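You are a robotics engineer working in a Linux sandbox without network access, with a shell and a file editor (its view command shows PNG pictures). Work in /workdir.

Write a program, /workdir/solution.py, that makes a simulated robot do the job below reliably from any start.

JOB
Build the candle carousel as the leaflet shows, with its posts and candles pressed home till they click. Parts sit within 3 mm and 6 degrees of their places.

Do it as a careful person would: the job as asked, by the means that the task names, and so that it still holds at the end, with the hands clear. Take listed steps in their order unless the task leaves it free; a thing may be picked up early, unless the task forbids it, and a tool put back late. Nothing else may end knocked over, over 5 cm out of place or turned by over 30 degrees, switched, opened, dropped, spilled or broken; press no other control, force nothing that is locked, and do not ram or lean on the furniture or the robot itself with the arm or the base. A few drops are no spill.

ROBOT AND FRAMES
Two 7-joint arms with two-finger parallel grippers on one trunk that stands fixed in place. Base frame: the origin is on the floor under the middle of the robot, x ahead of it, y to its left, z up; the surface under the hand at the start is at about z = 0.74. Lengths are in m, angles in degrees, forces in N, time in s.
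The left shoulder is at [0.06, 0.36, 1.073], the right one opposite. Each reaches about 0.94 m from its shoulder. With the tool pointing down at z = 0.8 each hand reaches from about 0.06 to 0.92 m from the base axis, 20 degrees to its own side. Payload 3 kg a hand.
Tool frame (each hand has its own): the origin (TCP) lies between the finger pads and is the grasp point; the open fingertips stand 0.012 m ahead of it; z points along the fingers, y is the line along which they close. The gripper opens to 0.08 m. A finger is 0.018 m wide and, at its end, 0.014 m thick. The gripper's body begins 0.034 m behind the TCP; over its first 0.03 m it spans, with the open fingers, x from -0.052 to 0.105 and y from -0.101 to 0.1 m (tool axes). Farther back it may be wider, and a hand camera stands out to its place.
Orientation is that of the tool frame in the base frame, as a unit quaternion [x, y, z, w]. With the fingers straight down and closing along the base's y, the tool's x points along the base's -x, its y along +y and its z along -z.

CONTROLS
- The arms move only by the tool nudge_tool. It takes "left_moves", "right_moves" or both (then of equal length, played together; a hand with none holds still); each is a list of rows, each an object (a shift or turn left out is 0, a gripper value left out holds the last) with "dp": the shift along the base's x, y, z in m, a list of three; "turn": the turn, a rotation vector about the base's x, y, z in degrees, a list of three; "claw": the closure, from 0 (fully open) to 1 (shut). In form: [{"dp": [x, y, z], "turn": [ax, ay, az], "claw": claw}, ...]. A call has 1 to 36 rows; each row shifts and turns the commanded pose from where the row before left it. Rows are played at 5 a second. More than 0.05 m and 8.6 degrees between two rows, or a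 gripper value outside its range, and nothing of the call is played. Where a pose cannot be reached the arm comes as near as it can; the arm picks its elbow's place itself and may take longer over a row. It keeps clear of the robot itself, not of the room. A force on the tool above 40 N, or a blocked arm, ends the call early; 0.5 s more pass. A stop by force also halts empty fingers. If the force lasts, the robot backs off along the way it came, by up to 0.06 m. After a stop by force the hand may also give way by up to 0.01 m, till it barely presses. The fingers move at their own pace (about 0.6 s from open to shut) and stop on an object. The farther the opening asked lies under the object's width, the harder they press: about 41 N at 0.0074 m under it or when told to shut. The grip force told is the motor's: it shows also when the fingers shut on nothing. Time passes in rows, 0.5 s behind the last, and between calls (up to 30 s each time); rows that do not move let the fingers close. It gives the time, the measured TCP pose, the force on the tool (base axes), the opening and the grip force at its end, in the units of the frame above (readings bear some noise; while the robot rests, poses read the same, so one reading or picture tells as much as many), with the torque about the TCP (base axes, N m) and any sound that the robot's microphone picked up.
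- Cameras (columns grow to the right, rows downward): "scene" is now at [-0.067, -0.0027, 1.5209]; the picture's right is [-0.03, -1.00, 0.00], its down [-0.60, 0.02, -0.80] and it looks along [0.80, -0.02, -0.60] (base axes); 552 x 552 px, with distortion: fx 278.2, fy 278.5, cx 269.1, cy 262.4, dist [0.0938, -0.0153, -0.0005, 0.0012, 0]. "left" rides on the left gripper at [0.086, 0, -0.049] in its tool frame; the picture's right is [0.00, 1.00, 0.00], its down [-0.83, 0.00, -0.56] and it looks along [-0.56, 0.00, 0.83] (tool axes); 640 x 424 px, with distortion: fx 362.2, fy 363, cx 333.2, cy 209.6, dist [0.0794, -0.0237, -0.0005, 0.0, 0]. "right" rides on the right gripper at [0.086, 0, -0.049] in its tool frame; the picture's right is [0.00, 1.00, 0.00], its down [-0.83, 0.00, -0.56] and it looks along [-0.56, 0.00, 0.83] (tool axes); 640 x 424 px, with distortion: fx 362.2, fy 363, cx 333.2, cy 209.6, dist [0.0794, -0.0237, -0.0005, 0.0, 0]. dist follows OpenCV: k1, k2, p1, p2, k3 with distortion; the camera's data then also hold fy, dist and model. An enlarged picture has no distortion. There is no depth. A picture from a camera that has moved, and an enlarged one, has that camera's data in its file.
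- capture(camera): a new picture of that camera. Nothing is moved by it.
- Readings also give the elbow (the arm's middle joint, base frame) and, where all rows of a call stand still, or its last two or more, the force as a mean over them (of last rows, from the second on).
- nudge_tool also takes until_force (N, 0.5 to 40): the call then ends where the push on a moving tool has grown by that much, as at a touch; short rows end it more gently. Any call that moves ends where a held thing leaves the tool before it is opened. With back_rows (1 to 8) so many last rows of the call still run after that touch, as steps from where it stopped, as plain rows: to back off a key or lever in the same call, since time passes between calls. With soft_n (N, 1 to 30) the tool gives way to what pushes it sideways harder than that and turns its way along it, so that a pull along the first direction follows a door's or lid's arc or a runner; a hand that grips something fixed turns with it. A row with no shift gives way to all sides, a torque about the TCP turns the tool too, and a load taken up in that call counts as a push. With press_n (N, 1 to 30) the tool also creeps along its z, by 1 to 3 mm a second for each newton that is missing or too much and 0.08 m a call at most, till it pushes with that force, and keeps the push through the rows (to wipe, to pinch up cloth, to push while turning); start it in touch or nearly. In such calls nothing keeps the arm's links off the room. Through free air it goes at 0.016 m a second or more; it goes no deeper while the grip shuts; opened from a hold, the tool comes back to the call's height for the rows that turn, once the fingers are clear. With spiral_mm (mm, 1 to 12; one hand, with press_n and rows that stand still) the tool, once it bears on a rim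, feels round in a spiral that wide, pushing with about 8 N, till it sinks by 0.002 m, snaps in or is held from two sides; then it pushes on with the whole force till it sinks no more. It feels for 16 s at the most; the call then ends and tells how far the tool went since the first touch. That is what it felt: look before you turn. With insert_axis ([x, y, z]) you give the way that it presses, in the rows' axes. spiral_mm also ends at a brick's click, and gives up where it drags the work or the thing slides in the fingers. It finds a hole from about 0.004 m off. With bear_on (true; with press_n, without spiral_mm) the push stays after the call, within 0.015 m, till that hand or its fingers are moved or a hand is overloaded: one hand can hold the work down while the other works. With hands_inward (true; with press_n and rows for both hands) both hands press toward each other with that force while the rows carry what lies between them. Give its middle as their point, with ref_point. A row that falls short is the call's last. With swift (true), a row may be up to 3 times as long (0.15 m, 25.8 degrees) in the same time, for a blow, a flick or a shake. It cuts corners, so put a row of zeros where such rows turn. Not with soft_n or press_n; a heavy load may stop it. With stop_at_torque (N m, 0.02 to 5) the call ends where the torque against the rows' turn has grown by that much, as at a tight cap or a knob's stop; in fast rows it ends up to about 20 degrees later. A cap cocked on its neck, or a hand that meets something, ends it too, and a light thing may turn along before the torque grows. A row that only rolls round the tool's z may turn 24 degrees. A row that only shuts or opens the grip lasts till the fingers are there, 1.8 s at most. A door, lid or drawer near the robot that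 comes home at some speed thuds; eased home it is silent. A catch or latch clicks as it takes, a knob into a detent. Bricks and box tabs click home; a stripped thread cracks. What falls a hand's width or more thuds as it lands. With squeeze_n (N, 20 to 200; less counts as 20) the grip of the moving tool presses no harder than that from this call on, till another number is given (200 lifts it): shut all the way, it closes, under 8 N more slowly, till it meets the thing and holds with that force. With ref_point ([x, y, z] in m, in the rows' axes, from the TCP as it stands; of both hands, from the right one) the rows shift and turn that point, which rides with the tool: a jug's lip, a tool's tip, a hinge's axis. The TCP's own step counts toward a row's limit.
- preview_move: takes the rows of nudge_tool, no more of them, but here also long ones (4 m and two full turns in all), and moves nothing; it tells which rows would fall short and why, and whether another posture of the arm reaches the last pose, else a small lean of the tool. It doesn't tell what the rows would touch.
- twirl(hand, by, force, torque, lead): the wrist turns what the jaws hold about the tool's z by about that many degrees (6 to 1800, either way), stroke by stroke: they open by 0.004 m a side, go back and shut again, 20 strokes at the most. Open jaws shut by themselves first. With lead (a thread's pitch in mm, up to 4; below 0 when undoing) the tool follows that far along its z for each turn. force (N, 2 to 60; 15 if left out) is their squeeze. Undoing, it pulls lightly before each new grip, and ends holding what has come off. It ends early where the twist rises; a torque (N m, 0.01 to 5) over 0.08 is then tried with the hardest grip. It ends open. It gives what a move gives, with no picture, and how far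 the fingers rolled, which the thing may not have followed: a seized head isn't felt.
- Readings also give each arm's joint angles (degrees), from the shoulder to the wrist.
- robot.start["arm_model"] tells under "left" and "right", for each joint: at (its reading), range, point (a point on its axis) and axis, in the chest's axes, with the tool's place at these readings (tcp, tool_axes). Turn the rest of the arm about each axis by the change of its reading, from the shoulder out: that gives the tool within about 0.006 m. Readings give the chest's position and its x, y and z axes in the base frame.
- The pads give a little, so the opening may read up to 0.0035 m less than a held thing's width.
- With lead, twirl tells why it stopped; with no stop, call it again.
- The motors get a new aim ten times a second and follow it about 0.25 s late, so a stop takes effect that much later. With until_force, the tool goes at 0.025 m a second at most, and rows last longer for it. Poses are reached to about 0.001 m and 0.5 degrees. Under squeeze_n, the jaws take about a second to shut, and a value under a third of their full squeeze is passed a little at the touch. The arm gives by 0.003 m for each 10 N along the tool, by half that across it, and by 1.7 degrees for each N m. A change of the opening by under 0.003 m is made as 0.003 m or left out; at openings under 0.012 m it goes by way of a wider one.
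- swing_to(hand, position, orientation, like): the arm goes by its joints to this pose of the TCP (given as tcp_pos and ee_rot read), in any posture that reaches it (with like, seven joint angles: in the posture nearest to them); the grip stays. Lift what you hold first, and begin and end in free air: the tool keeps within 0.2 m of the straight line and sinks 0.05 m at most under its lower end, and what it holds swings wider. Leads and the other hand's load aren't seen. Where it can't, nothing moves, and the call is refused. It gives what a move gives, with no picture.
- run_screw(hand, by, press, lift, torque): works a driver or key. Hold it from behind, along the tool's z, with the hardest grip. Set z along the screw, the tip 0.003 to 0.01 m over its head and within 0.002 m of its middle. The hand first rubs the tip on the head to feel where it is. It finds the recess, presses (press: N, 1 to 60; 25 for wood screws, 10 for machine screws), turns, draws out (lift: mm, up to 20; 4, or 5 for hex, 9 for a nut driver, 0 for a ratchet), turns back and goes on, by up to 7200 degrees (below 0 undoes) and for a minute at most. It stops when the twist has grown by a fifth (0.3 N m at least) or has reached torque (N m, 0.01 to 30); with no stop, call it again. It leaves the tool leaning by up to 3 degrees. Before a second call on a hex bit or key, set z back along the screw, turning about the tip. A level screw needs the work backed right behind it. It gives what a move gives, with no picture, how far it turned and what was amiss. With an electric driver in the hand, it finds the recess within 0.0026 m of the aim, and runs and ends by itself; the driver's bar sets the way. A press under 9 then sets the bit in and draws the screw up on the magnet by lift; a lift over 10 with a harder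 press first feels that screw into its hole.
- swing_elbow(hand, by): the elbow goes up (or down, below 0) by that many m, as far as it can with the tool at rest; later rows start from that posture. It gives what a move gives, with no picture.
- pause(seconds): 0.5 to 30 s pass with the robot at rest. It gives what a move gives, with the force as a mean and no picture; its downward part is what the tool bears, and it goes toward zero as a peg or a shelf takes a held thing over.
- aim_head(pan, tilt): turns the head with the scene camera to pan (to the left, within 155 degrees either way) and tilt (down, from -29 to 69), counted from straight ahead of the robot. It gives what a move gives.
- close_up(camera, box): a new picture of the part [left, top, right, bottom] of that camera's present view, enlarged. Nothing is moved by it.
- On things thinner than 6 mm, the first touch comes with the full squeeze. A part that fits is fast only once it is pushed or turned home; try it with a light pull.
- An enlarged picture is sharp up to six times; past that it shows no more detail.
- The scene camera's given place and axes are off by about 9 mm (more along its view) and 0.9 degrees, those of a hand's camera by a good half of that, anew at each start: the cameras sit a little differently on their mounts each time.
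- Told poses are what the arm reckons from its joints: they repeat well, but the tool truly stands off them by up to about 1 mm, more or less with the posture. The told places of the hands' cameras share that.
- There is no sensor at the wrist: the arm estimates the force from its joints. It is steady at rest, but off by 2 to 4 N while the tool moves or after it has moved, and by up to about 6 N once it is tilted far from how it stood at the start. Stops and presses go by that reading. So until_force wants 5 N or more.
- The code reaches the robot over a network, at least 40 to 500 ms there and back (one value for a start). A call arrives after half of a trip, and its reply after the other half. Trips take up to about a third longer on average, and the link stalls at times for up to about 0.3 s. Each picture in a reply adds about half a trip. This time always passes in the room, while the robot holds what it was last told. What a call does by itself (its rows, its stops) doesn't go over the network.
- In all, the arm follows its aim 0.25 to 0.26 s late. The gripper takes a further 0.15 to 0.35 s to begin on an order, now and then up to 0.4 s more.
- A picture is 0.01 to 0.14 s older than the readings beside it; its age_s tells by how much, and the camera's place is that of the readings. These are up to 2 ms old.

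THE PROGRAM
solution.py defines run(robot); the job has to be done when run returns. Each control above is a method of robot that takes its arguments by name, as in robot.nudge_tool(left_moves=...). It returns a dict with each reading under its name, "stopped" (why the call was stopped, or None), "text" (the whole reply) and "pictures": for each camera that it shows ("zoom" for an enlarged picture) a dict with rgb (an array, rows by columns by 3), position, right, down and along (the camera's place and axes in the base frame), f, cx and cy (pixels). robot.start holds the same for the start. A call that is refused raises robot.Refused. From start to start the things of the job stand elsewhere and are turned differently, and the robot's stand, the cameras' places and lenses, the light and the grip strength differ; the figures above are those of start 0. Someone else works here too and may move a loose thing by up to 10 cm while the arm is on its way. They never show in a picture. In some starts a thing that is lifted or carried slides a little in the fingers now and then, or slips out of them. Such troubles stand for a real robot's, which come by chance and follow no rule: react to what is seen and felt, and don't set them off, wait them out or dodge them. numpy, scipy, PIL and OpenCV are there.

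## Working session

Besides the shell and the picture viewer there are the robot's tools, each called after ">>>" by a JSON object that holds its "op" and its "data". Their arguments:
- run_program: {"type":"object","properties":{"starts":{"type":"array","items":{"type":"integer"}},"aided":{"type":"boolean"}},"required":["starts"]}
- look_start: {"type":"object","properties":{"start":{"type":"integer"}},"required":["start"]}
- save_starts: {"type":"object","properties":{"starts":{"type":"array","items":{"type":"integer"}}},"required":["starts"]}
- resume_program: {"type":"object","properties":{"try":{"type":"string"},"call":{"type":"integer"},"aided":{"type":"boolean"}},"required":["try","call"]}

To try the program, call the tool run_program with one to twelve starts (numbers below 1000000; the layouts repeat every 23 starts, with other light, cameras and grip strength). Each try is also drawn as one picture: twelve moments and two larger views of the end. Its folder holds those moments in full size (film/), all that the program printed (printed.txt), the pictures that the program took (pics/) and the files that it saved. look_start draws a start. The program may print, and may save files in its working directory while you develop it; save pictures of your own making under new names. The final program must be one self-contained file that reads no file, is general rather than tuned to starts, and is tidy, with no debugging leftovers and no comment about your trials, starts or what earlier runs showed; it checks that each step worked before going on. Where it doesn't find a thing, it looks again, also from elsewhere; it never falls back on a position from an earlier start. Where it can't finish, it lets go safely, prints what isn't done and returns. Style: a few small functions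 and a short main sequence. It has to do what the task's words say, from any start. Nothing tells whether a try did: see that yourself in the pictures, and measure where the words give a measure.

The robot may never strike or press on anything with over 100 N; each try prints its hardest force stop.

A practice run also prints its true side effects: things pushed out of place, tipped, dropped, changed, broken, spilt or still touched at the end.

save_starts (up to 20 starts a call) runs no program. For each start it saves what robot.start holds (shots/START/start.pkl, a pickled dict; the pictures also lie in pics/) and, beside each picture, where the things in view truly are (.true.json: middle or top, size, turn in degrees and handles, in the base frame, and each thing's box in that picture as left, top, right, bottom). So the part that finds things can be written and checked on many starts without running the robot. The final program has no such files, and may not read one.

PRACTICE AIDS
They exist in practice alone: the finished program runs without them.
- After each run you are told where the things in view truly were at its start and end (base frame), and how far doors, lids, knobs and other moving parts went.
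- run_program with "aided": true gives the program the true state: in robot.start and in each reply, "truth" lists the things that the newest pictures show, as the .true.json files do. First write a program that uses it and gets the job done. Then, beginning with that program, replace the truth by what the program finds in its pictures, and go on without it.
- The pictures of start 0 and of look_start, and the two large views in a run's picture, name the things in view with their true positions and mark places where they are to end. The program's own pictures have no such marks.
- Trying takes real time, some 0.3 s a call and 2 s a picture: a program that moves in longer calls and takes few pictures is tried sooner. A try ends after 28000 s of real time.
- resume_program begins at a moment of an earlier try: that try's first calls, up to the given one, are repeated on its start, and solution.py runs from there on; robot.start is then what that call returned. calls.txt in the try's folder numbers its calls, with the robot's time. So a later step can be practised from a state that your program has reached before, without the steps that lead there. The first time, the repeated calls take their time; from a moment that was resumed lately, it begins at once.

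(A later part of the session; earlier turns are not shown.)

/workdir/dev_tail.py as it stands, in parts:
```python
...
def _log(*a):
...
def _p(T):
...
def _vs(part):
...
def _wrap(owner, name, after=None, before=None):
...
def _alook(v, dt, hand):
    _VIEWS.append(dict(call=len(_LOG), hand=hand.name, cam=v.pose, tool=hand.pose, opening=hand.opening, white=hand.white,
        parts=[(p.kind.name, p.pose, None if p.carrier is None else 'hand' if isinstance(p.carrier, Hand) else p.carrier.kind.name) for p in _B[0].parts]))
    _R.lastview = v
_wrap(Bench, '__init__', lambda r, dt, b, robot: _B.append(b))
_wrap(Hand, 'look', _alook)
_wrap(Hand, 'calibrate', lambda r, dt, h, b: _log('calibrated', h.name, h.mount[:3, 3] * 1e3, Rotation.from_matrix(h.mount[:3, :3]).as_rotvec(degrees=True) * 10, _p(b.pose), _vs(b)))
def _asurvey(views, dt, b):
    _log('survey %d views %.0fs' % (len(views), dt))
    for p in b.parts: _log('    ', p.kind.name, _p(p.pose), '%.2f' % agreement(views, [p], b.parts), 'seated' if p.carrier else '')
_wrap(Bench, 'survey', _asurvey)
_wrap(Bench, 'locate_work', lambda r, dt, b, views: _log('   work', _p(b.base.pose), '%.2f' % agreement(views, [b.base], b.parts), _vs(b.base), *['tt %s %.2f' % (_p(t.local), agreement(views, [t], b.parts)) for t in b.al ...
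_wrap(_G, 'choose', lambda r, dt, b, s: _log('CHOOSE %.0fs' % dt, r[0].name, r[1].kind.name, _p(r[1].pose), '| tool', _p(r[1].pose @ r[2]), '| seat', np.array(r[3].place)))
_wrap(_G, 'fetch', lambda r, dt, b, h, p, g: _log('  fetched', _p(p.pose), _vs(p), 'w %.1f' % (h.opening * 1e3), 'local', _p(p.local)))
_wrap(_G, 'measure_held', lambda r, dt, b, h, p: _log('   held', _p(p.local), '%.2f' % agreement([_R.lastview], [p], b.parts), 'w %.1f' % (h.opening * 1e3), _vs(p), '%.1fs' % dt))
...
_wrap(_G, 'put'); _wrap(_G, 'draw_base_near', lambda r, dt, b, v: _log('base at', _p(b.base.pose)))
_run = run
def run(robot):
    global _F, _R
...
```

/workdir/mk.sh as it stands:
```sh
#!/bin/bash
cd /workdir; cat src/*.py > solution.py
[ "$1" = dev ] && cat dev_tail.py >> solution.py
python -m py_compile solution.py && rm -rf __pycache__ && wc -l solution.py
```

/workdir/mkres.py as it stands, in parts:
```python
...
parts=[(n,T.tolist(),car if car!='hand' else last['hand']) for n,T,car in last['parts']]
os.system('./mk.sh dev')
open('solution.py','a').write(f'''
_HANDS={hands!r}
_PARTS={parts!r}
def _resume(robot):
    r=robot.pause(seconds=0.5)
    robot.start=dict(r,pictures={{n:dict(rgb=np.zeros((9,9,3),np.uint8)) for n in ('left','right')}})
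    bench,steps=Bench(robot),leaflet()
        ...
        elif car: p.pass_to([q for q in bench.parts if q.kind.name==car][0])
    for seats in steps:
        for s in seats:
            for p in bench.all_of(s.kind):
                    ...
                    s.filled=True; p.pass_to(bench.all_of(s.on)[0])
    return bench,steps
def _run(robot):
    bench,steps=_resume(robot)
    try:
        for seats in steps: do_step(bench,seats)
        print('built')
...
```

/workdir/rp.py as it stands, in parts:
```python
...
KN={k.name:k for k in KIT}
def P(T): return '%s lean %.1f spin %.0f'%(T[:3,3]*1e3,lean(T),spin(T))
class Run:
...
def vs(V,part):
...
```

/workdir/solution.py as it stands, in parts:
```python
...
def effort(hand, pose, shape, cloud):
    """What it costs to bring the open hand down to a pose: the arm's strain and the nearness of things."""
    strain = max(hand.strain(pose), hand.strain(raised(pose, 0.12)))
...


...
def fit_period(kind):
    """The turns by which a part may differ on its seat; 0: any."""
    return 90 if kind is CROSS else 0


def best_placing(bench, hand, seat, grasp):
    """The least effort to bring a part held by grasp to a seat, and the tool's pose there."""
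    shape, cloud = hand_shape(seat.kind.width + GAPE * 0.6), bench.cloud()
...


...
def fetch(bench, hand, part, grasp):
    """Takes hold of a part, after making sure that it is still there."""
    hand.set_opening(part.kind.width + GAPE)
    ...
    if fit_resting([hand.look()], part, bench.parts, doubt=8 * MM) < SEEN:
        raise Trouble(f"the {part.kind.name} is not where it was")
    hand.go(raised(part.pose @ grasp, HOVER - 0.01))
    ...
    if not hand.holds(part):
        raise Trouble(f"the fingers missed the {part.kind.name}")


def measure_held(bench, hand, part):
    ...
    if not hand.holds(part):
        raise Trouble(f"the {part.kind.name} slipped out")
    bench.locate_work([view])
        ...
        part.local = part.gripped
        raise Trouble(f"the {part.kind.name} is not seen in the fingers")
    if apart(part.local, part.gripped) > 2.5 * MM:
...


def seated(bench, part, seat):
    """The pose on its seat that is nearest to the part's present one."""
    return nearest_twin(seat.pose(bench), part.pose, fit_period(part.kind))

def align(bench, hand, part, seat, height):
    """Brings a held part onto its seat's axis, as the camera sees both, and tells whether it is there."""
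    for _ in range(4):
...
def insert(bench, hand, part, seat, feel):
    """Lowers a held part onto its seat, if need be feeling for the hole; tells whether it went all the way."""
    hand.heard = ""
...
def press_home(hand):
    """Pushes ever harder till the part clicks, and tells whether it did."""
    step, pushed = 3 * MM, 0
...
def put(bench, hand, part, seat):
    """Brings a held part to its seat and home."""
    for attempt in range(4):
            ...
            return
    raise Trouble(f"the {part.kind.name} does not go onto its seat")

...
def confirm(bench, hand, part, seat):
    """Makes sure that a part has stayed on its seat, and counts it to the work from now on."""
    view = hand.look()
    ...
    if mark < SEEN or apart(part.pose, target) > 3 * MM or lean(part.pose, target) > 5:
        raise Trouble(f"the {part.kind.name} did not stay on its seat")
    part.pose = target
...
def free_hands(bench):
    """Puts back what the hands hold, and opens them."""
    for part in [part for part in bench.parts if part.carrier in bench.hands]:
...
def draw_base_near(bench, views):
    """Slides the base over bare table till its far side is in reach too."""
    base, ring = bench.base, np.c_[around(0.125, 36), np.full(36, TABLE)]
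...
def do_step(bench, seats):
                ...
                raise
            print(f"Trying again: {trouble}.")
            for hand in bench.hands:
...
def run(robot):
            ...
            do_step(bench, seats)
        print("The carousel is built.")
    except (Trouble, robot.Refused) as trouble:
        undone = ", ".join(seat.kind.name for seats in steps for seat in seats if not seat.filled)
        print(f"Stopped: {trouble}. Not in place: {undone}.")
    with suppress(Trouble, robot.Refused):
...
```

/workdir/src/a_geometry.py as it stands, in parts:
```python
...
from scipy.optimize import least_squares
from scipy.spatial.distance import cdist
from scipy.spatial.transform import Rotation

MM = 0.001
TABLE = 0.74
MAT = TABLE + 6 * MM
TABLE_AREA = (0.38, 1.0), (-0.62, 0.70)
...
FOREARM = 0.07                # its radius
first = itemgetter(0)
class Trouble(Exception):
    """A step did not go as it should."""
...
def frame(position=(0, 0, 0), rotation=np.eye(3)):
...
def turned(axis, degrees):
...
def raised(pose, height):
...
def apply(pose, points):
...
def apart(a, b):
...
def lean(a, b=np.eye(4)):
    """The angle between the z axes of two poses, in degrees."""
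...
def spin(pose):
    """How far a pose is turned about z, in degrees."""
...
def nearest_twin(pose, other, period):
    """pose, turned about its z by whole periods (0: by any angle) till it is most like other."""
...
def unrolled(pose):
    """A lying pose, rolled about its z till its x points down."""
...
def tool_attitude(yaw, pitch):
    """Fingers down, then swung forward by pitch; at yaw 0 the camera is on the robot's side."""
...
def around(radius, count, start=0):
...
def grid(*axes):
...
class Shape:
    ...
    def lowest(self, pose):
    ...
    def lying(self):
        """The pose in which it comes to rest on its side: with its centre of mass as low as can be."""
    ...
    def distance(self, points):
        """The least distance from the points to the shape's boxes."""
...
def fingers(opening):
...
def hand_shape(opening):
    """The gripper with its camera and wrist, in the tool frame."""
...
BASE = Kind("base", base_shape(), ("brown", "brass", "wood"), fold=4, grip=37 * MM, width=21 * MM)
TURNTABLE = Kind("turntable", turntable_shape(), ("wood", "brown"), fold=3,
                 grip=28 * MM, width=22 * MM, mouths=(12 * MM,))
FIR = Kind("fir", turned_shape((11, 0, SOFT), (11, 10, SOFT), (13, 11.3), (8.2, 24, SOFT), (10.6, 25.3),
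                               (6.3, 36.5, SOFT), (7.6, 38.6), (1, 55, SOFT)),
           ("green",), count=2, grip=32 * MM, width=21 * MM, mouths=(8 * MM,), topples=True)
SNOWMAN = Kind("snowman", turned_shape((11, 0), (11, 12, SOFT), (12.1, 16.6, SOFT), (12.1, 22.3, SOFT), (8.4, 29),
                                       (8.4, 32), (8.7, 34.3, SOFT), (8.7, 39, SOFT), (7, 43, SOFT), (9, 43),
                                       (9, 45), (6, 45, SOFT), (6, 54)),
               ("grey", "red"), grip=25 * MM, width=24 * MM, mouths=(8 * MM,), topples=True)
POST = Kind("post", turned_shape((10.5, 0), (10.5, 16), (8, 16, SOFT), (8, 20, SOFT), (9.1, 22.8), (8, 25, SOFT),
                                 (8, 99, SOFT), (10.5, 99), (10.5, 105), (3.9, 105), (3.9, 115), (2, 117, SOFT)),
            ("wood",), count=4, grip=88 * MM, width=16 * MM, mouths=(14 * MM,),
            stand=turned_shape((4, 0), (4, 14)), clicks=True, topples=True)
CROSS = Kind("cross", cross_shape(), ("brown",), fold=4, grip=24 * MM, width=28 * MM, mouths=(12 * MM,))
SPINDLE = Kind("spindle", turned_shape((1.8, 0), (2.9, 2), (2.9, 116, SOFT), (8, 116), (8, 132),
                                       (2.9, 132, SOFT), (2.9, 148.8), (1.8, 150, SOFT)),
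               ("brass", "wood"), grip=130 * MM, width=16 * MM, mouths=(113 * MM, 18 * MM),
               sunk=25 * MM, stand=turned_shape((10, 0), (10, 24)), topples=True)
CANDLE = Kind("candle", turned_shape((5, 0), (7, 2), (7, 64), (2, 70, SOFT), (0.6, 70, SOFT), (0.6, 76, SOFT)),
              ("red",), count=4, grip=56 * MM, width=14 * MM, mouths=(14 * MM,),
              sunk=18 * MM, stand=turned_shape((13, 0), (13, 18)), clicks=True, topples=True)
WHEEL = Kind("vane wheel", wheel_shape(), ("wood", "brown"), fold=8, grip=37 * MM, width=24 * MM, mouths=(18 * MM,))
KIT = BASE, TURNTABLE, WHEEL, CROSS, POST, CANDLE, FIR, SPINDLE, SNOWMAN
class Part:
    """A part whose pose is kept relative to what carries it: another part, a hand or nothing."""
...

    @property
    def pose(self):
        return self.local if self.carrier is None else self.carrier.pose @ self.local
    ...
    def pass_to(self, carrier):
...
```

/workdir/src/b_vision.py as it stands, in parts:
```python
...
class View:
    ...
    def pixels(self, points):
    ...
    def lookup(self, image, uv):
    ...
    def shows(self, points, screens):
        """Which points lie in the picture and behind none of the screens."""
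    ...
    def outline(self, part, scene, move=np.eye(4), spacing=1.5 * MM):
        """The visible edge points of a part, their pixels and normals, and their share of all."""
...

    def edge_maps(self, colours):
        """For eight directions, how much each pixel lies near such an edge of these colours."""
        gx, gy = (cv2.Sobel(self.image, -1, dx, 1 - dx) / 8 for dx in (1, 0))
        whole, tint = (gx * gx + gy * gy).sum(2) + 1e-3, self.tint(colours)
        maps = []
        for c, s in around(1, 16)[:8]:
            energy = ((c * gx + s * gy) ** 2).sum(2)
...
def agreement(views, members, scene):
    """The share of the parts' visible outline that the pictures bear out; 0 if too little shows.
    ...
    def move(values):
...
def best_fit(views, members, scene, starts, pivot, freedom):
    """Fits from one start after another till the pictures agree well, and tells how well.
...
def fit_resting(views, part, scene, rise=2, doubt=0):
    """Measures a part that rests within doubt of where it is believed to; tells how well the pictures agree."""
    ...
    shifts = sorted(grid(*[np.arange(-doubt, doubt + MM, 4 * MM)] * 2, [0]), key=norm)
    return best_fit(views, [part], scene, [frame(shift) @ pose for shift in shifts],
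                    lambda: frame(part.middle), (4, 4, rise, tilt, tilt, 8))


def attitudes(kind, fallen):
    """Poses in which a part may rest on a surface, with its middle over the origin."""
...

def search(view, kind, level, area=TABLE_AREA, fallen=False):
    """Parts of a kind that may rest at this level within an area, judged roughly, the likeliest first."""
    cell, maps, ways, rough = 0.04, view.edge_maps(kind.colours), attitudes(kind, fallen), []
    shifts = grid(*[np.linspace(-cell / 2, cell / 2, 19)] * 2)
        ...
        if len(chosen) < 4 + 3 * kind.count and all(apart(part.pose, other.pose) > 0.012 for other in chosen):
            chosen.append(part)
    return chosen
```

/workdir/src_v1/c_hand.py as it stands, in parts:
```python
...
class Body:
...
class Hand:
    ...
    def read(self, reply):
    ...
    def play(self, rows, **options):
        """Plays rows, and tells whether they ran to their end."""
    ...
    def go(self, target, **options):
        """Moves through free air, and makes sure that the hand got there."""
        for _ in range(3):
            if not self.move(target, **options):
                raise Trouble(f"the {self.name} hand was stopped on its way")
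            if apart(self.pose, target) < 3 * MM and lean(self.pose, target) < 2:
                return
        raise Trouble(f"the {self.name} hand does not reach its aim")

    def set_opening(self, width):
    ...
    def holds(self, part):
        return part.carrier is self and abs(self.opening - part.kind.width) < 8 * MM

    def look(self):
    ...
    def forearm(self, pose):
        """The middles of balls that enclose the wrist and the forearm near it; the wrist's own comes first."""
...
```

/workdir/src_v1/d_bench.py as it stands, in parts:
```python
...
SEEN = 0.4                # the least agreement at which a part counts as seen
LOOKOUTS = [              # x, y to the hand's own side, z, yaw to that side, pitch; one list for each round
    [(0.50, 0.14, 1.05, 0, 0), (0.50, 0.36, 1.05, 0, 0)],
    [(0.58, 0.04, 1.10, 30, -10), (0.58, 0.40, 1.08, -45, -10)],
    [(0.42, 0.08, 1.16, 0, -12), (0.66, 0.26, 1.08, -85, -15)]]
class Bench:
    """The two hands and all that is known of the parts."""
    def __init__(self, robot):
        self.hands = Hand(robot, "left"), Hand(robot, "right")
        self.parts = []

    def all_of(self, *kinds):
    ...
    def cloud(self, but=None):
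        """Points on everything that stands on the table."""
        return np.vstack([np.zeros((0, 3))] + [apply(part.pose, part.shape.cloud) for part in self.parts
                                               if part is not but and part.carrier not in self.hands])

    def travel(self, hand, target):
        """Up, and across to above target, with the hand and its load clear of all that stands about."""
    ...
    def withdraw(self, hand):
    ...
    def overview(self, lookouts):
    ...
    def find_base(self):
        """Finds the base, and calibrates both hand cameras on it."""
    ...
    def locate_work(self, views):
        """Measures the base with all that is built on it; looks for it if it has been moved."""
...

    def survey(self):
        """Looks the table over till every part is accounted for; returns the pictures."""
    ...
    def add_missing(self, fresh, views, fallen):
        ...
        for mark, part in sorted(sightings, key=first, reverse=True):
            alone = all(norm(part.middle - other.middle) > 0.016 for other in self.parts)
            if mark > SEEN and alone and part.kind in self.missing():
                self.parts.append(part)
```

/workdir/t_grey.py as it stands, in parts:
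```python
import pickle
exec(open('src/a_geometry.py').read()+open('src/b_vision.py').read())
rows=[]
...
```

```bash
cd /workdir && python - <<'EOF'
def sub(path, old, new, n=1):
    s=open(path).read()
    assert s.count(old)>=1, (path, old)
    open(path,'w').write(s.replace(old,new) if n==0 else s.replace(old,new,n))
def between(path, a, b, new):
    s=open(path).read(); i=s.index(a); j=s.index(b,i) if b else len(s)
    open(path,'w').write(s[:i]+new+s[j:])
A,B,C,D,E=['src/%s.py'%n for n in ('a_geometry','b_vision','c_hand','d_bench','e_job')]

sub(B,'''    def edge_maps(self, colours):
        """For eight directions, how much each pixel lies near such an edge of these colours."""
        gx, gy = (cv2.Sobel(self.image, -1, dx, 1 - dx) / 8 for dx in (1, 0))
        whole, tint = (gx * gx + gy * gy).sum(2) + 1e-3, self.tint(colours)
        maps = []
''','''    def edge_maps(self, colours, scene):
        """For eight directions, how much each pixel lies near such an edge of these colours that is not the scene's."""
        gx, gy = (cv2.Sobel(self.image, -1, dx, 1 - dx) / 8 for dx in (1, 0))
        whole, tint, maps = (gx * gx + gy * gy).sum(2) + 1e-3, self.tint(colours), []
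        for part in scene:
            for u, v in self.outline(part, scene)[1]:
                cv2.circle(tint, (round(u), round(v)), 2, 0, -1)
''')
sub(B,"def search(view, kind, level, area=TABLE_AREA, fallen=False):","def search(view, kind, level, area=TABLE_AREA, fallen=False, scene=()):")
sub(B,"view.edge_maps(kind.colours)","view.edge_maps(kind.colours, scene)")
sub(B,'''            chosen.append(part)
    return chosen
''','''            chosen.append(part)
    return chosen


def strays(view, views, kind, scene):
    """Parts that may have dropped anywhere and anyhow, each fitted at several heights along its line of sight."""
    for fallen in {False, kind.topples}:
        for part in search(view, kind, MAT + 8 * MM, fallen=fallen, scene=scene)[:3]:
            sight = view.pose[:3, 3] - part.middle
            starts = [frame(sight / sight[2] * rise * MM) @ part.pose for rise in (-9, 0, 9, 18, 27)]
            best_fit(views, [part], scene, starts, lambda: frame(part.middle), (4, 4, 5, 8, 8, 8))
            yield part
''')

sub(C,'''            if not self.move(target, **options):
                raise Trouble(f"the {self.name} hand was stopped on its way")
            if apart(self.pose, target) < 3 * MM and lean(self.pose, target) < 2:
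                return
''','''            stopped = not self.move(target, **options)
            if apart(self.pose, target) < 3 * MM and lean(self.pose, target) < 2:
                return
            if stopped:
                raise Trouble(f"the {self.name} hand was stopped on its way")
''')

sub(D,"        self.parts = []\n","        self.parts, self.stands = [], []\n")
sub(D,'''    @property
    def base(self):''','''    def loose(self, *kinds):
        return [part for part in self.all_of(*kinds) if part.carrier is None]

    def unbuilt(self, kind):
        return kind.count - sum(isinstance(part.carrier, Part) for part in self.all_of(kind))

    def missing(self):
        return [kind for kind in KIT if len(self.all_of(kind)) < kind.count]

    @property
    def base(self):''')
between(D,'''        return np.vstack([np.zeros((0, 3))]''','''    def travel''','''        bodies = [part for part in self.parts if part is not but and part.carrier not in self.hands] + self.stands
        return np.vstack([np.zeros((0, 3))] + [apply(body.pose, body.shape.cloud) for body in bodies])

''')
between(D,"    def survey(self):",None,'''    def survey(self, hints=()):
        """Looks the table over till every part is accounted for; returns the pictures."""
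        views, guesses = [], list(hints)
        for lookouts, enough in zip(LOOKOUTS, (0.55, 0.48, SEEN)):
            fresh = self.overview(lookouts)
            views += fresh
            self.locate_work(views)
            for part in self.loose(*KIT[1:]):
                if fit_resting(views, part, self.parts, doubt=4 * MM) < enough:
                    self.parts.remove(part)
                    guesses.append(part)
            guesses += [part for kind in self.missing() for view in fresh
                        for part in search(view, kind, MAT, scene=self.parts)]
            self.admit(guesses, views, 0.6)
            guesses += [part for kind in self.missing() for view in fresh
                        for part in strays(view, views, kind, self.parts)]
            self.admit(guesses, views, enough)
            if not self.missing():
                self.stands = self.stands or [Body(part.kind.stand, part.pose) for part in self.parts if part.kind.stand]
                return views
        raise Trouble(f"a {self.missing()[0].name} is nowhere to be seen")

    def admit(self, guesses, views, enough):
        """Takes for the missing parts those guesses that the pictures bear out best."""
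        sightings = [(fit_resting(views, part, self.parts, rise=5), part) for part in guesses
                     if part.kind in self.missing()]
        for mark, part in sorted(sightings, key=first, reverse=True):
            alone = all(norm(part.middle - other.middle) > 0.016 for other in self.all_of(part.kind))
            if mark > enough and alone and part.kind in self.missing():
                self.parts.append(part)


''')
EOF
cat > src/e_job.py <<'EOF'
# ---------------------------------------------------------------- choosing how to take and bring a part

GAPE = 20 * MM            # how much wider than a part the fingers open
HOVER = 0.06              # height of the last look before a grasp
WORK_X = 0.60             # where the base is in easy reach of both hands
FROM_ABOVE = grid(range(0, 360, 15), range(-20, 31, 10))    # grasps, as yaw and pitch in the part's frame
ASLANT = grid([0], range(35, 56, 5))                        # of a fallen part, to set it upright
ACROSS = (0, 70), (0, 90), (180, -90), (180, -110)          # of a fallen part, to carry it as it lies


@dataclass(eq=False)
class Seat:
    on: Kind
    place: tuple          # in mm, on the part that carries it
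    filled: bool = False

    def pose(self, bench):
        return bench.all_of(self.on)[0].pose @ frame(np.multiply(self.place, MM)) @ turned("z", 45)


def effort(hand, pose, shape, cloud):
    """What it costs to bring the open hand down to a pose: the arm's strain and the nearness of things."""
    strain = max(hand.strain(pose), hand.strain(raised(pose, 0.12)))
    if strain == np.inf or shape.lowest(pose) < TABLE:
        return np.inf
    balls = hand.forearm(pose)
    tall = cloud[cloud[:, 2] > balls[:, 2].min() - 0.1]
    gap = min(cdist(balls, tall).min(initial=1), balls[:, 2].min() - MAT) - FOREARM
    near = cloud[(cloud[:, 2] > pose[2, 3] - 0.07) & (norm(cloud[:, :2] - pose[:2, 3], axis=1) < 0.22)]
    gap = min(gap, *(shape.distance(apply(inv(raised(pose, height)), near)) for height in (0, 0.03, 0.06, 0.09)))
    return strain + (max(0.018 - gap, 0) / 0.006) ** 2 if gap > MM else np.inf


def grasps(part, ways, height=None):
    """The tool's poses in a part's frame; over a fallen part they keep the hand clear of what it lies on."""
    shape, pose = hand_shape(part.kind.width + GAPE), unrolled(part.pose) if part.fallen else part.pose
    for yaw, pitch in ways:
        tool = pose @ frame((0, 0, height or part.kind.grip)) @ tool_attitude(yaw, pitch)
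        dip = max(part.shape.lowest(pose) + 1.5 * MM - shape.lowest(tool), 0)
        if dip < 0.011:
            yield yaw, pitch, inv(part.pose) @ raised(tool, dip)


def seat_period(kind):
    """The turns by which a part may differ on its seat; 0: any."""
    return 90 if kind is CROSS else 0


def best_placing(bench, hand, part, seat, grasp):
    """The least effort to bring a part held by grasp to a seat, and the tool's pose there."""
    shape, cloud = hand_shape(part.kind.width + GAPE * 0.6), bench.cloud(but=part)
    poses = [seat.pose(bench) @ turned("z", yaw) @ grasp for yaw in range(0, 360, seat_period(part.kind) or 15)]
    return min(((effort(hand, pose, shape, cloud), pose) for pose in poses), key=first)


def choose(bench, kind, seats):
    """The hand, part, grasp and seat for the next move, if there is one; the hardest seat comes first."""
    shape, picks, plans = hand_shape(kind.width + GAPE), {}, []
    for part in bench.loose(kind):
        cloud, ways = bench.cloud(but=part), grasps(part, ASLANT if part.fallen else FROM_ABOVE)
        for hand, (yaw, pitch, grasp) in itertools.product(bench.hands, ways):
            cost, key = effort(hand, part.pose @ grasp, shape, cloud), (hand, pitch, yaw % (seat_period(kind) or 15))
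            if cost < picks.get(key, [np.inf])[0]:
                picks[key] = cost, hand, part, grasp
    for seat in seats:
        best = (np.inf,)
        for cost, hand, part, grasp in sorted(picks.values(), key=first):
            if cost < best[0] and (total := cost + best_placing(bench, hand, part, seat, grasp)[0]) < best[0]:
                best = total, hand, part, grasp, seat
        if best[0] < np.inf:
            plans.append(best)
    hardest_first = sorted(plans, key=first, reverse=True)
    return min(hardest_first, key=lambda plan: plan[2].fallen * plan[0])[1:] if plans else None


def choose_detour(bench, part, seats):
    """The hand, grasp and free spot by way of which a part that cannot go straight to a seat gets there."""
    shape, cloud = hand_shape(part.kind.width + GAPE), bench.cloud(but=part)
    laid = Part(part.kind, part.shape.lying() if part.fallen else np.eye(4))
    onward = [(min(best_placing(bench, hand, part, seat, grasp)[0] for seat in seats), hand, grasp)
              for hand in bench.hands for *_, grasp in grasps(laid, ASLANT if part.fallen else grid((0, 180), (0, 20)))]
    ways = [(ACROSS, part.shape.height * share) for share in (0.3, 0.5, 0.7)] if part.fallen else [(FROM_ABOVE[2::18], 0)]
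    pickups = [(effort(hand, part.pose @ grasp, shape, cloud), hand, grasp)
               for hand in bench.hands for way in ways for *_, grasp in grasps(part, *way)]
    onward, pickups = (sorted(options, key=first)[:4] for options in (onward, pickups))
    reach, plans = norm(apply(laid.pose, laid.shape.cloud)[:, :2], axis=1).max(), []
    for spot, yaw in itertools.product(bench.free_spots(cloud, reach), range(0, 360, 30)):
        rest = frame((*spot, MAT)) @ turned("z", yaw) @ laid.pose
        later = min(cost + effort(hand, rest @ grasp, shape, cloud) for cost, hand, grasp in onward)
        if later < np.inf:
            plans += [(later + cost + effort(hand, rest @ inv(unroll) @ grasp, shape, cloud), hand, grasp, rest @ inv(unroll))
                      for cost, hand, grasp in pickups
                      for unroll in [inv(part.pose) @ unrolled(part.pose) if part.fallen else np.eye(4)]]
    cost, *plan = min(plans, key=first, default=[np.inf])
    if cost == np.inf:
        raise Trouble(f"no hand can bring a {part.kind.name} to its seat")
    return plan


# ---------------------------------------------------------------- handling

def fetch(bench, hand, part, grasp):
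    """Takes hold of a part, after making sure that it is still there."""
    hand.set_opening(part.kind.width + GAPE)
    bench.travel(hand, raised(part.pose @ grasp, HOVER))
    hand.go(raised(part.pose @ grasp, HOVER), until_force=8)
    if fit_resting([hand.look()], part, bench.parts, doubt=8 * MM) < SEEN:
        raise Trouble(f"the {part.kind.name} is not where it was")
    hand.go(raised(part.pose @ grasp, HOVER - 0.01))
    hand.go(part.pose @ grasp, until_force=8)
    hand.set_opening(0)
    part.pass_to(hand)
    part.taken_from, part.gripped = part.pose, part.local
    if not hand.holds(part):
        raise Trouble(f"the fingers missed the {part.kind.name}")


def fit_held(bench, views, part, swings, freedom):
    """Measures how a part sits in the fingers, where it may have slid along its axis or swung."""
    hand = part.carrier
    if not hand.holds(part):
        raise Trouble(f"the {part.kind.name} slipped out")
    pivot = hand.pose @ nearest_twin(frame(rotation=part.gripped[:3, :3]), np.eye(4), 0)
    starts = [hand.pose @ turned("y", swing) @ part.gripped @ frame((0, 0, -slide * MM))
              for swing, slide in grid(swings, (0, 2, 4, 6, 8, 10, 13, 16, 20, -3))]
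    if best_fit(views, [part], bench.parts, starts, lambda: pivot, freedom) < 0.33:
        part.local = part.gripped
        raise Trouble(f"the {part.kind.name} is not seen in the fingers")


def measure_held(bench, hand, part):
    """Measures a held part and the work in one picture."""
    view = hand.look()
    fit_held(bench, [view], part, [0], (0.5, 0.6, 2, 1, 0.5, 3))
    bench.locate_work([view])


def inspect(bench, hand, part):
    """Shows a held part to the other hand's camera too, which sees how it leans in the fingers."""
    other, grasp = bench.hands[hand.name == "left"], inv(part.local)
    shown = frame((0.5, 0.08 * hand.side, 0.96)) @ turned("z", -spin(grasp))
    bench.travel(hand, shown @ grasp)
    hand.go(shown @ grasp)
    other.go(frame(part.middle) @ tool_attitude(-90 * other.side, 35) @ frame((0.08, 0, -0.2)))
    views = [hand.look(), other.look()]
    views[1].hand = Body(hand_shape(hand.opening), hand.pose)
    fit_held(bench, views, part, (0, 6, -6, 12, -12, 20, -20), (2, 0.6, 2, 1, 5, 3))
    part.gripped = part.local


def seated(bench, part, seat):
    """The pose on its seat that is nearest to the part's present one."""
    return nearest_twin(seat.pose(bench), part.pose, seat_period(part.kind))


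def align(bench, hand, part, seat, height):
    """Brings a held part onto its seat's axis, as the camera sees both, and tells whether it is there."""
    for _ in range(4):
        if not hand.move(raised(seated(bench, part, seat), height) @ inv(part.local), until_force=8):
            return False
        measure_held(bench, hand, part)
        error = inv(seated(bench, part, seat)) @ part.pose
        if norm(error[:2, 3]) < 0.6 * MM and lean(error) < 0.8 or norm(error[:2, 3]) > 0.01:
            break
    return norm(error[:2, 3]) < 2 * MM and lean(error) < 3


def insert(bench, hand, part, seat, feel):
    """Lowers a held part onto its seat, if need be feeling for the hole; tells whether it went all the way."""
    hand.heard = ""
    stops = [mouth + 8 * MM for mouth in part.kind.mouths] + [0]
    for above, below in zip(stops, stops[1:]):
        if not align(bench, hand, part, seat, above):
            return False
        target = raised(seated(bench, part, seat), below)
        hand.move(raised(target, above - below - 2 * MM) @ inv(part.local))
        hand.move(raised(target, -2 * MM) @ inv(part.local), until_force=7)
        if feel and hand.holds(part) and part.pose[2, 3] > target[2, 3] + 3 * MM:
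            hand.play([{}] * 5, press_n=10, spiral_mm=4, insert_axis=[0, 0, -1])
        if not hand.holds(part) or part.pose[2, 3] > target[2, 3] + 3 * MM:
            return False
    return True


def press_home(hand):
    """Pushes ever harder till the part clicks, and tells whether it did."""
    step, pushed = 3 * MM, 0
    while "snap" not in hand.heard:
        if pushed > 0.03 or not hand.play([{"dp": [0, 0, -step]}]):
            return "snap" in hand.heard
        pushed += step
    hand.play([{"dp": [0, 0, pushed]}])
    return True


def put(bench, hand, part, seat):
    """Brings a held part to its seat and home."""
    for attempt in range(4):
        if attempt == 2 or attempt == 0 and lean(part.taken_from) > 15:
            inspect(bench, hand, part)
        cost, pose = best_placing(bench, hand, part, seat, inv(part.local))
        if cost == np.inf:
            break
        expected = seat.pose(bench)
        bench.travel(hand, raised(pose, part.kind.mouths[0] + 0.02))
        measure_held(bench, hand, part)
        if apart(seat.pose(bench), expected) < 0.01 and insert(bench, hand, part, seat, feel=attempt > 0):
            if not part.kind.clicks or press_home(hand):
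                return
    raise Trouble(f"the {part.kind.name} does not go onto its seat")


def release(hand, part):
    hand.set_opening(part.kind.width + GAPE * 0.6)
    part.pass_to(None)
    hand.go(raised(hand.pose, HOVER))


def set_down(bench, hand, part, pose):
    """Lowers a held part at a pose till it touches, and lets go of it."""
    bench.travel(hand, raised(pose, 0.01) @ inv(part.local))
    hand.move(raised(pose, -8 * MM) @ inv(part.local), until_force=6)
    release(hand, part)


def confirm(bench, hand, part, seat):
    """Makes sure that a part has stayed on its seat, and counts it to the work from now on."""
    view = hand.look()
    bench.locate_work([view])
    part.pose = seated(bench, part, seat)
    mark, target = fit_resting([view], part, bench.parts), seated(bench, part, seat)
    if mark < SEEN or apart(part.pose, target) > 3 * MM or lean(part.pose, target) > 5:
        raise Trouble(f"the {part.kind.name} did not stay on its seat")
    part.pose = target
    part.pass_to(bench.all_of(seat.on)[0])
    seat.filled = True


def free_hands(bench):
    """Puts back what the hands hold, and opens them."""
    for part in [part for part in bench.parts if part.carrier in bench.hands]:
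        hand = part.carrier
        if part.kind is not BASE and hand.holds(part):
            set_down(bench, hand, part, part.taken_from)
        else:
            part.pose = part.pose if part.kind is BASE else part.taken_from
            release(hand, part)


def draw_base_near(bench, views):
    """Slides the base over bare table till its far side is in reach too."""
    base, ring = bench.base, np.c_[around(0.125, 36), np.full(36, TABLE)]

    def drawback(shift):
        points = ring + (*base.pose[:2, 3] + shift, 0)
        bare = [view.lookup(view.masks["grey"], view.pixels(points[view.shows(points, bench.parts)])) for view in views]
        return 30 * (1 - np.concatenate(bare).mean()) + 25 * shift[0] + 10 * abs(shift[1])

    if base.pose[0, 3] < WORK_X + 0.03:
        return
    shift = min(grid(np.arange(WORK_X - base.pose[0, 3], 0, 0.01), np.arange(-0.04, 0.041, 0.005)), key=drawback)
    cup = min(around(86 * MM, 4), key=lambda at: apply(base.pose, (*at, 0))[0])
    shape, cloud, slide = hand_shape(BASE.width + GAPE), bench.cloud(but=base), frame((*shift, 0))
    ways = [(hand, frame((*cup, 0)) @ grasp) for hand in bench.hands
            for *_, grasp in grasps(base, grid(range(0, 360, 15), [0]))]
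    costs = [sum(effort(hand, move @ base.pose @ grasp, shape, cloud) for move in (np.eye(4), slide))
             for hand, grasp in ways]
    if shift[0] < -0.02 and min(costs) < np.inf:
        hand, grasp = ways[np.argmin(costs)]
        fetch(bench, hand, base, grasp)
        hand.move(slide @ hand.pose, stride=0.008, until_force=15)
        release(hand, base)
        bench.locate_work([hand.look()])


# ---------------------------------------------------------------- the job

def leaflet():
    """The steps in their order: a kind of part, and the seats that it may take."""
    pegs = [Seat(TURNTABLE, (x, y, 6)) for x, y in around(31, 3)]
    return [(TURNTABLE, [Seat(BASE, (0, 0, 24))]),
            (FIR, pegs),
            (SNOWMAN, pegs),
            (POST, [Seat(BASE, (x, y, 20)) for x, y in around(66, 4, 45)]),
            (CROSS, [Seat(BASE, (0, 0, 125))]),
            (SPINDLE, [Seat(BASE, (0, 0, 36))]),
            (CANDLE, [Seat(BASE, (x, y, 23)) for x, y in around(86, 4)]),
            (WHEEL, [Seat(BASE, (0, 0, 168))])]


def build_in(bench, kind, seats):
    """Brings one part to one of the seats or, where no hand can, to a spot from which one can."""
    if plan := choose(bench, kind, seats):
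        hand, part, grasp, seat = plan
        fetch(bench, hand, part, grasp)
        put(bench, hand, part, seat)
        release(hand, part)
        confirm(bench, hand, part, seat)
    else:
        part = bench.loose(kind)[0]
        hand, grasp, spot = choose_detour(bench, part, seats)
        fetch(bench, hand, part, grasp)
        set_down(bench, hand, part, spot)
        bench.survey()


def do_step(bench, kind, seats):
    """Builds in all parts of a kind; after a mishap it looks the table over and tries again."""
    unsure = bool(bench.missing())
    for _ in range(kind.count + 9):
        free = [seat for seat in seats if not seat.filled]
        try:
            if unsure:
                free_hands(bench)
                hints = [Part(kind, seat.pose(bench) @ way) for seat in free for way in attitudes(kind, False)]
                draw_base_near(bench, bench.survey(hints))
            build_in(bench, kind, free)
            unsure = False
        except Trouble as trouble:
            print(f"Trying again: {trouble}.")
            unsure = True
            for hand in bench.hands:
                hand.mishaps.append(hand.pose)
        if not bench.unbuilt(kind):
            return
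    raise Trouble(f"too many tries with a {kind.name}")


def run(robot):
    bench = Bench(robot)
    try:
        bench.find_base()
        for kind, seats in leaflet():
            do_step(bench, kind, seats)
        print("The carousel is built.")
    except (Trouble, robot.Refused) as trouble:
        undone = ", ".join(f"{bench.unbuilt(kind)} x {kind.name}" for kind, _ in leaflet() if bench.unbuilt(kind))
        print(f"Stopped: {trouble}. Not in place: {undone}.")
    with suppress(Trouble, robot.Refused):
        free_hands(bench)
    for hand in bench.hands:
        with suppress(Trouble, robot.Refused):
            bench.withdraw(hand)
EOF
```

```text
(no output)
```

```bash
cd /workdir && cat > ed.py <<'EOF'
def sub(path, old, new, n=1):
    s=open(path).read()
    assert s.count(old)>=1, (path, old)
    open(path,'w').write(s.replace(old,new) if n==0 else s.replace(old,new,n))
def between(path, a, b, new):
    s=open(path).read(); i=s.index(a); j=s.index(b,i) if b else len(s)
    open(path,'w').write(s[:i]+new+s[j:])
A,B,C,D,E=['/workdir/src/%s.py'%n for n in ('a_geometry','b_vision','c_hand','d_bench','e_job')]
EOF
python - <<'EOF'
from ed import *
sub(A,"from scipy.spatial.distance import cdist\n","from scipy.spatial import KDTree\nfrom scipy.spatial.distance import cdist\n")
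sub(B,'''    return best_fit(views, [part], scene, [frame(shift) @ pose for shift in shifts],
                    lambda: frame(part.middle), (4, 4, rise, tilt, tilt, 8))
''','''    mark = best_fit(views, [part], scene, [frame(shift) @ pose for shift in shifts],
                    lambda: frame(part.middle), (4, 4, rise, tilt, tilt, 8))
    if part.fallen:
        part.pose = unrolled(part.pose)
    return mark
''')
sub(C,"return part.carrier is self and abs(self.opening - part.kind.width) < 8 * MM","return part.carrier is self and self.opening > 3 * MM")
sub(D,"for other in self.all_of(part.kind))","for other in self.parts)")
sub(D,'''    def travel(self, hand, target):''','''    def free_places(self, part, cloud):
        """Poses among the stands where a part, turned about the upright, would rest clear of the cloud."""
        homes, things = np.array([stand.pose[:2, 3] for stand in self.stands]), KDTree(cloud[:, :2])
        for x, y, yaw in grid(*map(np.arange, homes.min(0), homes.max(0), (0.04, 0.04)), range(0, 360, 30)):
            pose = frame((x, y, MAT)) @ turned("z", yaw) @ part.pose
            if apart(pose, self.base.pose) > 0.12 and things.query(apply(pose, part.shape.cloud[::4])[:, :2])[0].min() > 0.015:
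                yield pose

    def travel(self, hand, target):''')
sub(E,'''FROM_ABOVE = grid(range(0, 360, 15), range(-20, 31, 10))    # grasps, as yaw and pitch in the part's frame
''','''FROM_ABOVE = grid(range(0, 360, 15), range(-20, 31, 10))    # grasps, as yaw and pitch in the part's frame
PLUMB = grid(range(0, 360, 15), [0])
''')
between(E,'''    shape, pose = hand_shape(part.kind.width + GAPE), unrolled''','''def seat_period''','''    shape = hand_shape(part.kind.width + GAPE)
    for yaw, pitch in ways:
        tool = part.pose @ frame((0, 0, height or part.kind.grip)) @ tool_attitude(yaw, pitch)
        dip = max(part.shape.lowest(part.pose) + 1.5 * MM - shape.lowest(tool), 0)
        if dip < 0.011:
            yield yaw, pitch, inv(part.pose) @ raised(tool, dip)


''')
between(E,"    hardest_first = ","def choose_detour",'''    return max(plans, key=lambda plan: -plan[0] if plan[2].fallen else plan[0])[1:] if plans else None


''')
between(E,"    laid = Part(","    cost, *plan",'''    if part.fallen:
        laid, later_ways = Part(part.kind, part.shape.lying()), ASLANT
        ways = [grasp for share in (0.3, 0.5, 0.7) for *_, grasp in grasps(part, ACROSS, share * part.shape.height)]
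    else:
        laid, later_ways = Part(part.kind, np.eye(4)), PLUMB[:2]
        ways = [grasp for *_, grasp in grasps(part, PLUMB)]
    now = [(effort(hand, part.pose @ grasp, shape, cloud), hand, grasp) for hand in bench.hands for grasp in ways]
    later = [(min(best_placing(bench, hand, part, seat, grasp)[0] for seat in seats), hand, grasp)
             for hand in bench.hands for *_, grasp in grasps(laid, later_ways)]

    def easiest(options, pose):
        return min(((cost + effort(hand, pose @ grasp, shape, cloud), hand, grasp)
                    for cost, hand, grasp in sorted(options, key=first)[:5]), key=first)

    plans = []
    for pose in bench.free_places(laid, cloud):
        if (onward := easiest(later, pose)[0]) < np.inf:
            cost, hand, grasp = easiest(now, pose)
            plans.append((cost + onward + 5 * apart(pose, part.pose), hand, grasp, pose))
''')
sub(E,"grasps(base, grid(range(0, 360, 15), [0]))","grasps(base, PLUMB)")
sub(E,"inv(part.local), until_force=6)","inv(part.local), until_force=7)")

T='/workdir/dev_tail.py'
sub(T,"_wrap(_G, 'choose', lambda r, dt, b, s: _log(","_wrap(_G, 'choose', lambda r, dt, b, k, s: _log('CHOOSE none') if r is None else _log(")
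sub(T,"_wrap(_G, 'fetch',","""_wrap(_G, 'choose_detour', lambda r, dt, b, p, s: _log('DETOUR %.0fs' % dt, r[0].name, p.kind.name, _p(p.pose), '| tool', _p(p.pose @ r[1]), '| to', _p(r[2])))
_wrap(_G, 'inspect', lambda r, dt, b, h, p: _log('   inspected', _p(p.local), '%.2f' % agreement([_R.lastview], [p], b.parts), _vs(p), '%.1fs' % dt))
_wrap(_G, 'fetch',""")
sub(T,"def _asurvey(views, dt, b):","def _asurvey(views, dt, b, hints=()):")
sub(T,"'seated' if p.carrier else '')","'seated' if p.carrier else _vs(p))")
sub(T,"    _R.lastview = v\n","    _VIEWS[-1]['stands'] = [([k.name for k in KIT if k.stand is s.shape][0], s.pose) for s in _B[0].stands]\n    _R.lastview = v\n")
sub(T,"_run = run\n","""_DROP = {}
_put = put
def put(bench, hand, part, seat):
    if _DROP.get(part.kind.name, 0) > 0:
        _DROP[part.kind.name] -= 1
        rng = np.random.default_rng(int(abs(_R.start['left_tcp_pos'][0] * 1e4 + len(_LOG))))
        hand.go(raised(hand.pose, rng.uniform(0.05, 0.15)))
        hand.go(frame((*rng.uniform(-0.02, 0.02, 2), 0)) @ hand.pose @ turned('y', rng.uniform(-4, 4)))
        _log('DROPPING', part.kind.name, _p(part.pose))
        hand.set_opening(0.05); hand.play([{}] * 5); hand.set_opening(0)
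        raise Trouble('dropped on purpose')
    return _put(bench, hand, part, seat)
_run = run
""")
M='/workdir/mkres.py'
between(M,"    for seats in steps:\n        for s in seats:","    return bench,steps","""    bench.stands=[Body([k for k in KIT if k.name==n][0].stand,np.array(T)) for n,T in _STANDS]
    for kind,seats in steps:
        for s in seats:
            for p in bench.all_of(kind):
                if norm((p.pose-s.pose(bench))[:3,3])<0.006 and p.carrier not in bench.hands:
                    s.filled=True; p.pass_to(bench.all_of(s.on)[0])
""")
sub(M,"for seats in steps: do_step(bench,seats)","for kind,seats in steps:\n            if bench.unbuilt(kind): do_step(bench,kind,seats)")
sub(M,"_PARTS={parts!r}","_PARTS={parts!r}\n_STANDS={stands!r}")
sub(M,"os.system(","""stands=[(n,T.tolist()) for n,T in last.get('stands') or [(n,T) for v in R.views.values() if len(v['parts'])==16 for n,T,_ in v['parts'] if KN[n].stand][:9]]
os.system(""")
EOF
cat > t_surv.py <<'EOF'
"""t_surv.py run firstcall kind: offline survey on logged views from firstcall on, with the part of that kind nearest a fall removed"""
from rp import *
import types
def offline(R,calls,drop):
    Vs=[R.view(c) for c in calls];views=[v for v,_ in Vs];parts=Vs[0][1]
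    b=Bench(types.SimpleNamespace(start=R.start));b.parts=parts
    for p in list(parts):
        if p.carrier is None and p.kind.name in drop: parts.remove(p)
    b.stands=[Body(p.kind.stand,p.pose) for p in parts if p.kind.stand]
    it=iter(views);b.overview=lambda lo:[next(it) for _ in range(4)]
    adm=b.admit
    def admit(g,v,e):
        n=len(b.parts);t=time.time();adm(g,v,e)
        rest=sorted([(agreement(v,[p],b.parts),p) for p in g if p.kind.name in drop and all(norm(p.middle-o.middle)>.016 for o in b.parts)],key=first,reverse=True)[:2]
        print(' admit',e,len(g),[(p.kind.name,P(p.pose),round(agreement(v,[p],b.parts),2),vs(v[-1],p)) for p in b.parts[n:]],'| rivals',[(round(m,2),P(p.pose)) for m,p in rest])
    b.admit=admit;t=time.time()
    try: b.survey()
    except (StopIteration,RuntimeError,Trouble) as e: print('failed',e)
    print('%.0fs'%(time.time()-t));return b,views
if __name__=='__main__':
    R=Run(sys.argv[1]);calls=[c for c in R.views if c>=int(sys.argv[2])][:12];print(calls)
    b,views=offline(R,calls,sys.argv[3:])
EOF
python t_surv.py 014_start3 138 fir; python t_surv.py 014_start4 466 candle
```

```text
[144, 148, 154, 158, 165, 170, 174, 180, 184, 191, 196, 200]
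 admit 0.6 7 [] | rivals [(np.float64(0.41), '[495.  201.1 741.7] lean 0.0 spin 0'), (np.float64(0.32), '[480.1 196.1 746.3] lean 0.0 spin -0')]
 admit 0.55 23 [('fir', '[516.1 210.8 759.6] lean 98.4 spin -160', np.float64(0.69), array([ 0.5, -0.5, -0.4]))] | rivals [(np.float64(0.3), '[480.1 196.3 746.4] lean 0.0 spin -0'), (np.float64(0.3), '[481.  199.6 743.3] lean 5.0 spin 0')]
19s
[470, 474, 480, 484, 491, 498, 501, 504, 513, 518, 522, 528]
 admit 0.6 33 [('candle', '[ 503.7 -250.   746.1] lean 0.0 spin 0', np.float64(0.71), array([0.7, 0. , 3.1]))] | rivals [(np.float64(0.5), '[673.6 121.7 744. ] lean 0.0 spin 0'), (np.float64(0.47), '[671.8 105.4 744. ] lean 0.0 spin 0')]
 admit 0.55 51 [('candle', '[ 497.4 -178.6  772. ] lean 89.5 spin -76', np.float64(0.77), array([ 1.3, -2.6,  1.3]))] | rivals [(np.float64(0.51), '[672.6 105.8 742. ] lean 0.0 spin 0'), (np.float64(0.49), '[673.6 121.8 743.2] lean 0.0 spin 0')]
25s
```

```bash
cd /workdir && python - <<'EOF'
from ed import *
sub(D,'''            alone = all(norm(part.middle - other.middle) > 0.016 for other in self.parts)
            if mark > enough and alone and part.kind in self.missing():
''','''            alone = all(norm(part.middle - other.middle) > (0.025 if other.kind is part.kind else 0.016)
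                        for other in self.parts)
            buried = norm((part.middle - self.base.middle)[:2]) < 0.1 and part.shape.lowest(part.pose) < TABLE + 0.015
            if mark > enough and alone and not buried and part.kind in self.missing():
''')
EOF
python mkres.py 014_start3 137 && grep -n "^13[5-9]" runs/014_start3/calls.txt | cut -c1-120
```

```text
1265 solution.py
135:135 274.5 s nudge_tool
136:136 276.3 s nudge_tool
137:137 277.1 s nudge_tool
138:138 278.4 s nudge_tool
139:139 279.6 s nudge_tool
```

>>> {"op": "resume_program", "data": {"try": "014_start3", "call": 137, "aided": true}}

```text
start 3: the program ran to its end; ended at 1195 s after 549 calls; force stops 5, the hardest at 60 N; side effects: none; picture: runs/016_start3/film.png
truly, at the start (base frame, m): carousel base middle [0.659, -0.042, 0.758], turned -90.0 degrees; carousel turntable middle [0.615, 0.158, 0.761], turned -90.0 degrees; wooden snowman middle [0.71, 0.344, 0.773], turned 167.0 degrees; wooden fir middle [0.515, 0.278, 0.773], turned -90.0 degrees; wooden fir middle [0.527, 0.193, 0.773], turned 109.0 degrees; top cross middle [0.615, 0.316, 0.758], turned 79.0 degrees; brass spindle middle [0.528, 0.142, 0.821], turned -90.0 degrees; vane wheel middle [0.705, -0.284, 0.769], turned -170.0 degrees; turned post middle [0.765, 0.33, 0.804], turned -90.0 degrees; turned post middle [0.765, 0.27, 0.804], turned -90.0 degrees; turned post middle [0.765, 0.21, 0.804], turned -90.0 degrees; turned post middle [0.765, 0.15, 0.804], turned -90.0 degrees; slim candle middle [0.508, -0.212, 0.781], turned -91.0 degrees; slim candle middle [0.506, -0.272, 0.781], turned -91.0 degrees; slim candle middle [0.505, -0.332, 0.781], turned -91.0 degrees; slim candle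 middle [0.503, -0.392, 0.781], turned -91.0 degrees
truly, at the end (base frame, m): carousel base middle [0.599, -0.036, 0.758], turned -91.0 degrees; carousel turntable middle [0.599, -0.035, 0.779], turned -46.0 degrees; wooden snowman middle [0.629, -0.044, 0.797], turned -149.0 degrees; wooden fir middle [0.577, -0.057, 0.797], turned 161.0 degrees; wooden fir middle [0.592, -0.006, 0.797], turned 104.0 degrees; top cross middle [0.599, -0.036, 0.877], turned 89.0 degrees; brass spindle middle [0.599, -0.035, 0.851], turned -92.0 degrees; vane wheel middle [0.705, -0.284, 0.769], turned -170.0 degrees; turned post middle [0.645, -0.083, 0.819], turned -151.0 degrees; turned post middle [0.552, -0.082, 0.819], turned -166.0 degrees; turned post middle [0.553, 0.012, 0.819], turned -110.0 degrees; turned post middle [0.647, 0.01, 0.819], turned -92.0 degrees; slim candle middle [0.513, -0.034, 0.798], turned -151.0 degrees; slim candle middle [0.685, -0.038, 0.798], turned 29.0 degrees; slim candle middle [0.504, -0.332, 0.781], turned -91.0 degrees; slim candle middle [0.503, -0.392, 0.781], turned -91.0 degrees
Trying again: the fir is not where it was.
Trying again: the left hand was stopped on its way.
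Trying again: the left hand was stopped on its way.
Trying again: the left hand was stopped on its way.
Trying again: the left hand was stopped on its way.
Trying again: the left hand was stopped on its way.
Trying again: the left hand does not reach its aim.
Trying again: the left hand does not reach its aim.
Trying again: the left hand does not reach its aim.
Trying again: the left hand does not reach its aim.
Trying again: the left hand does not reach its aim.
Trying again: the left hand does not reach its aim.
stopped too many tries with a candle
```

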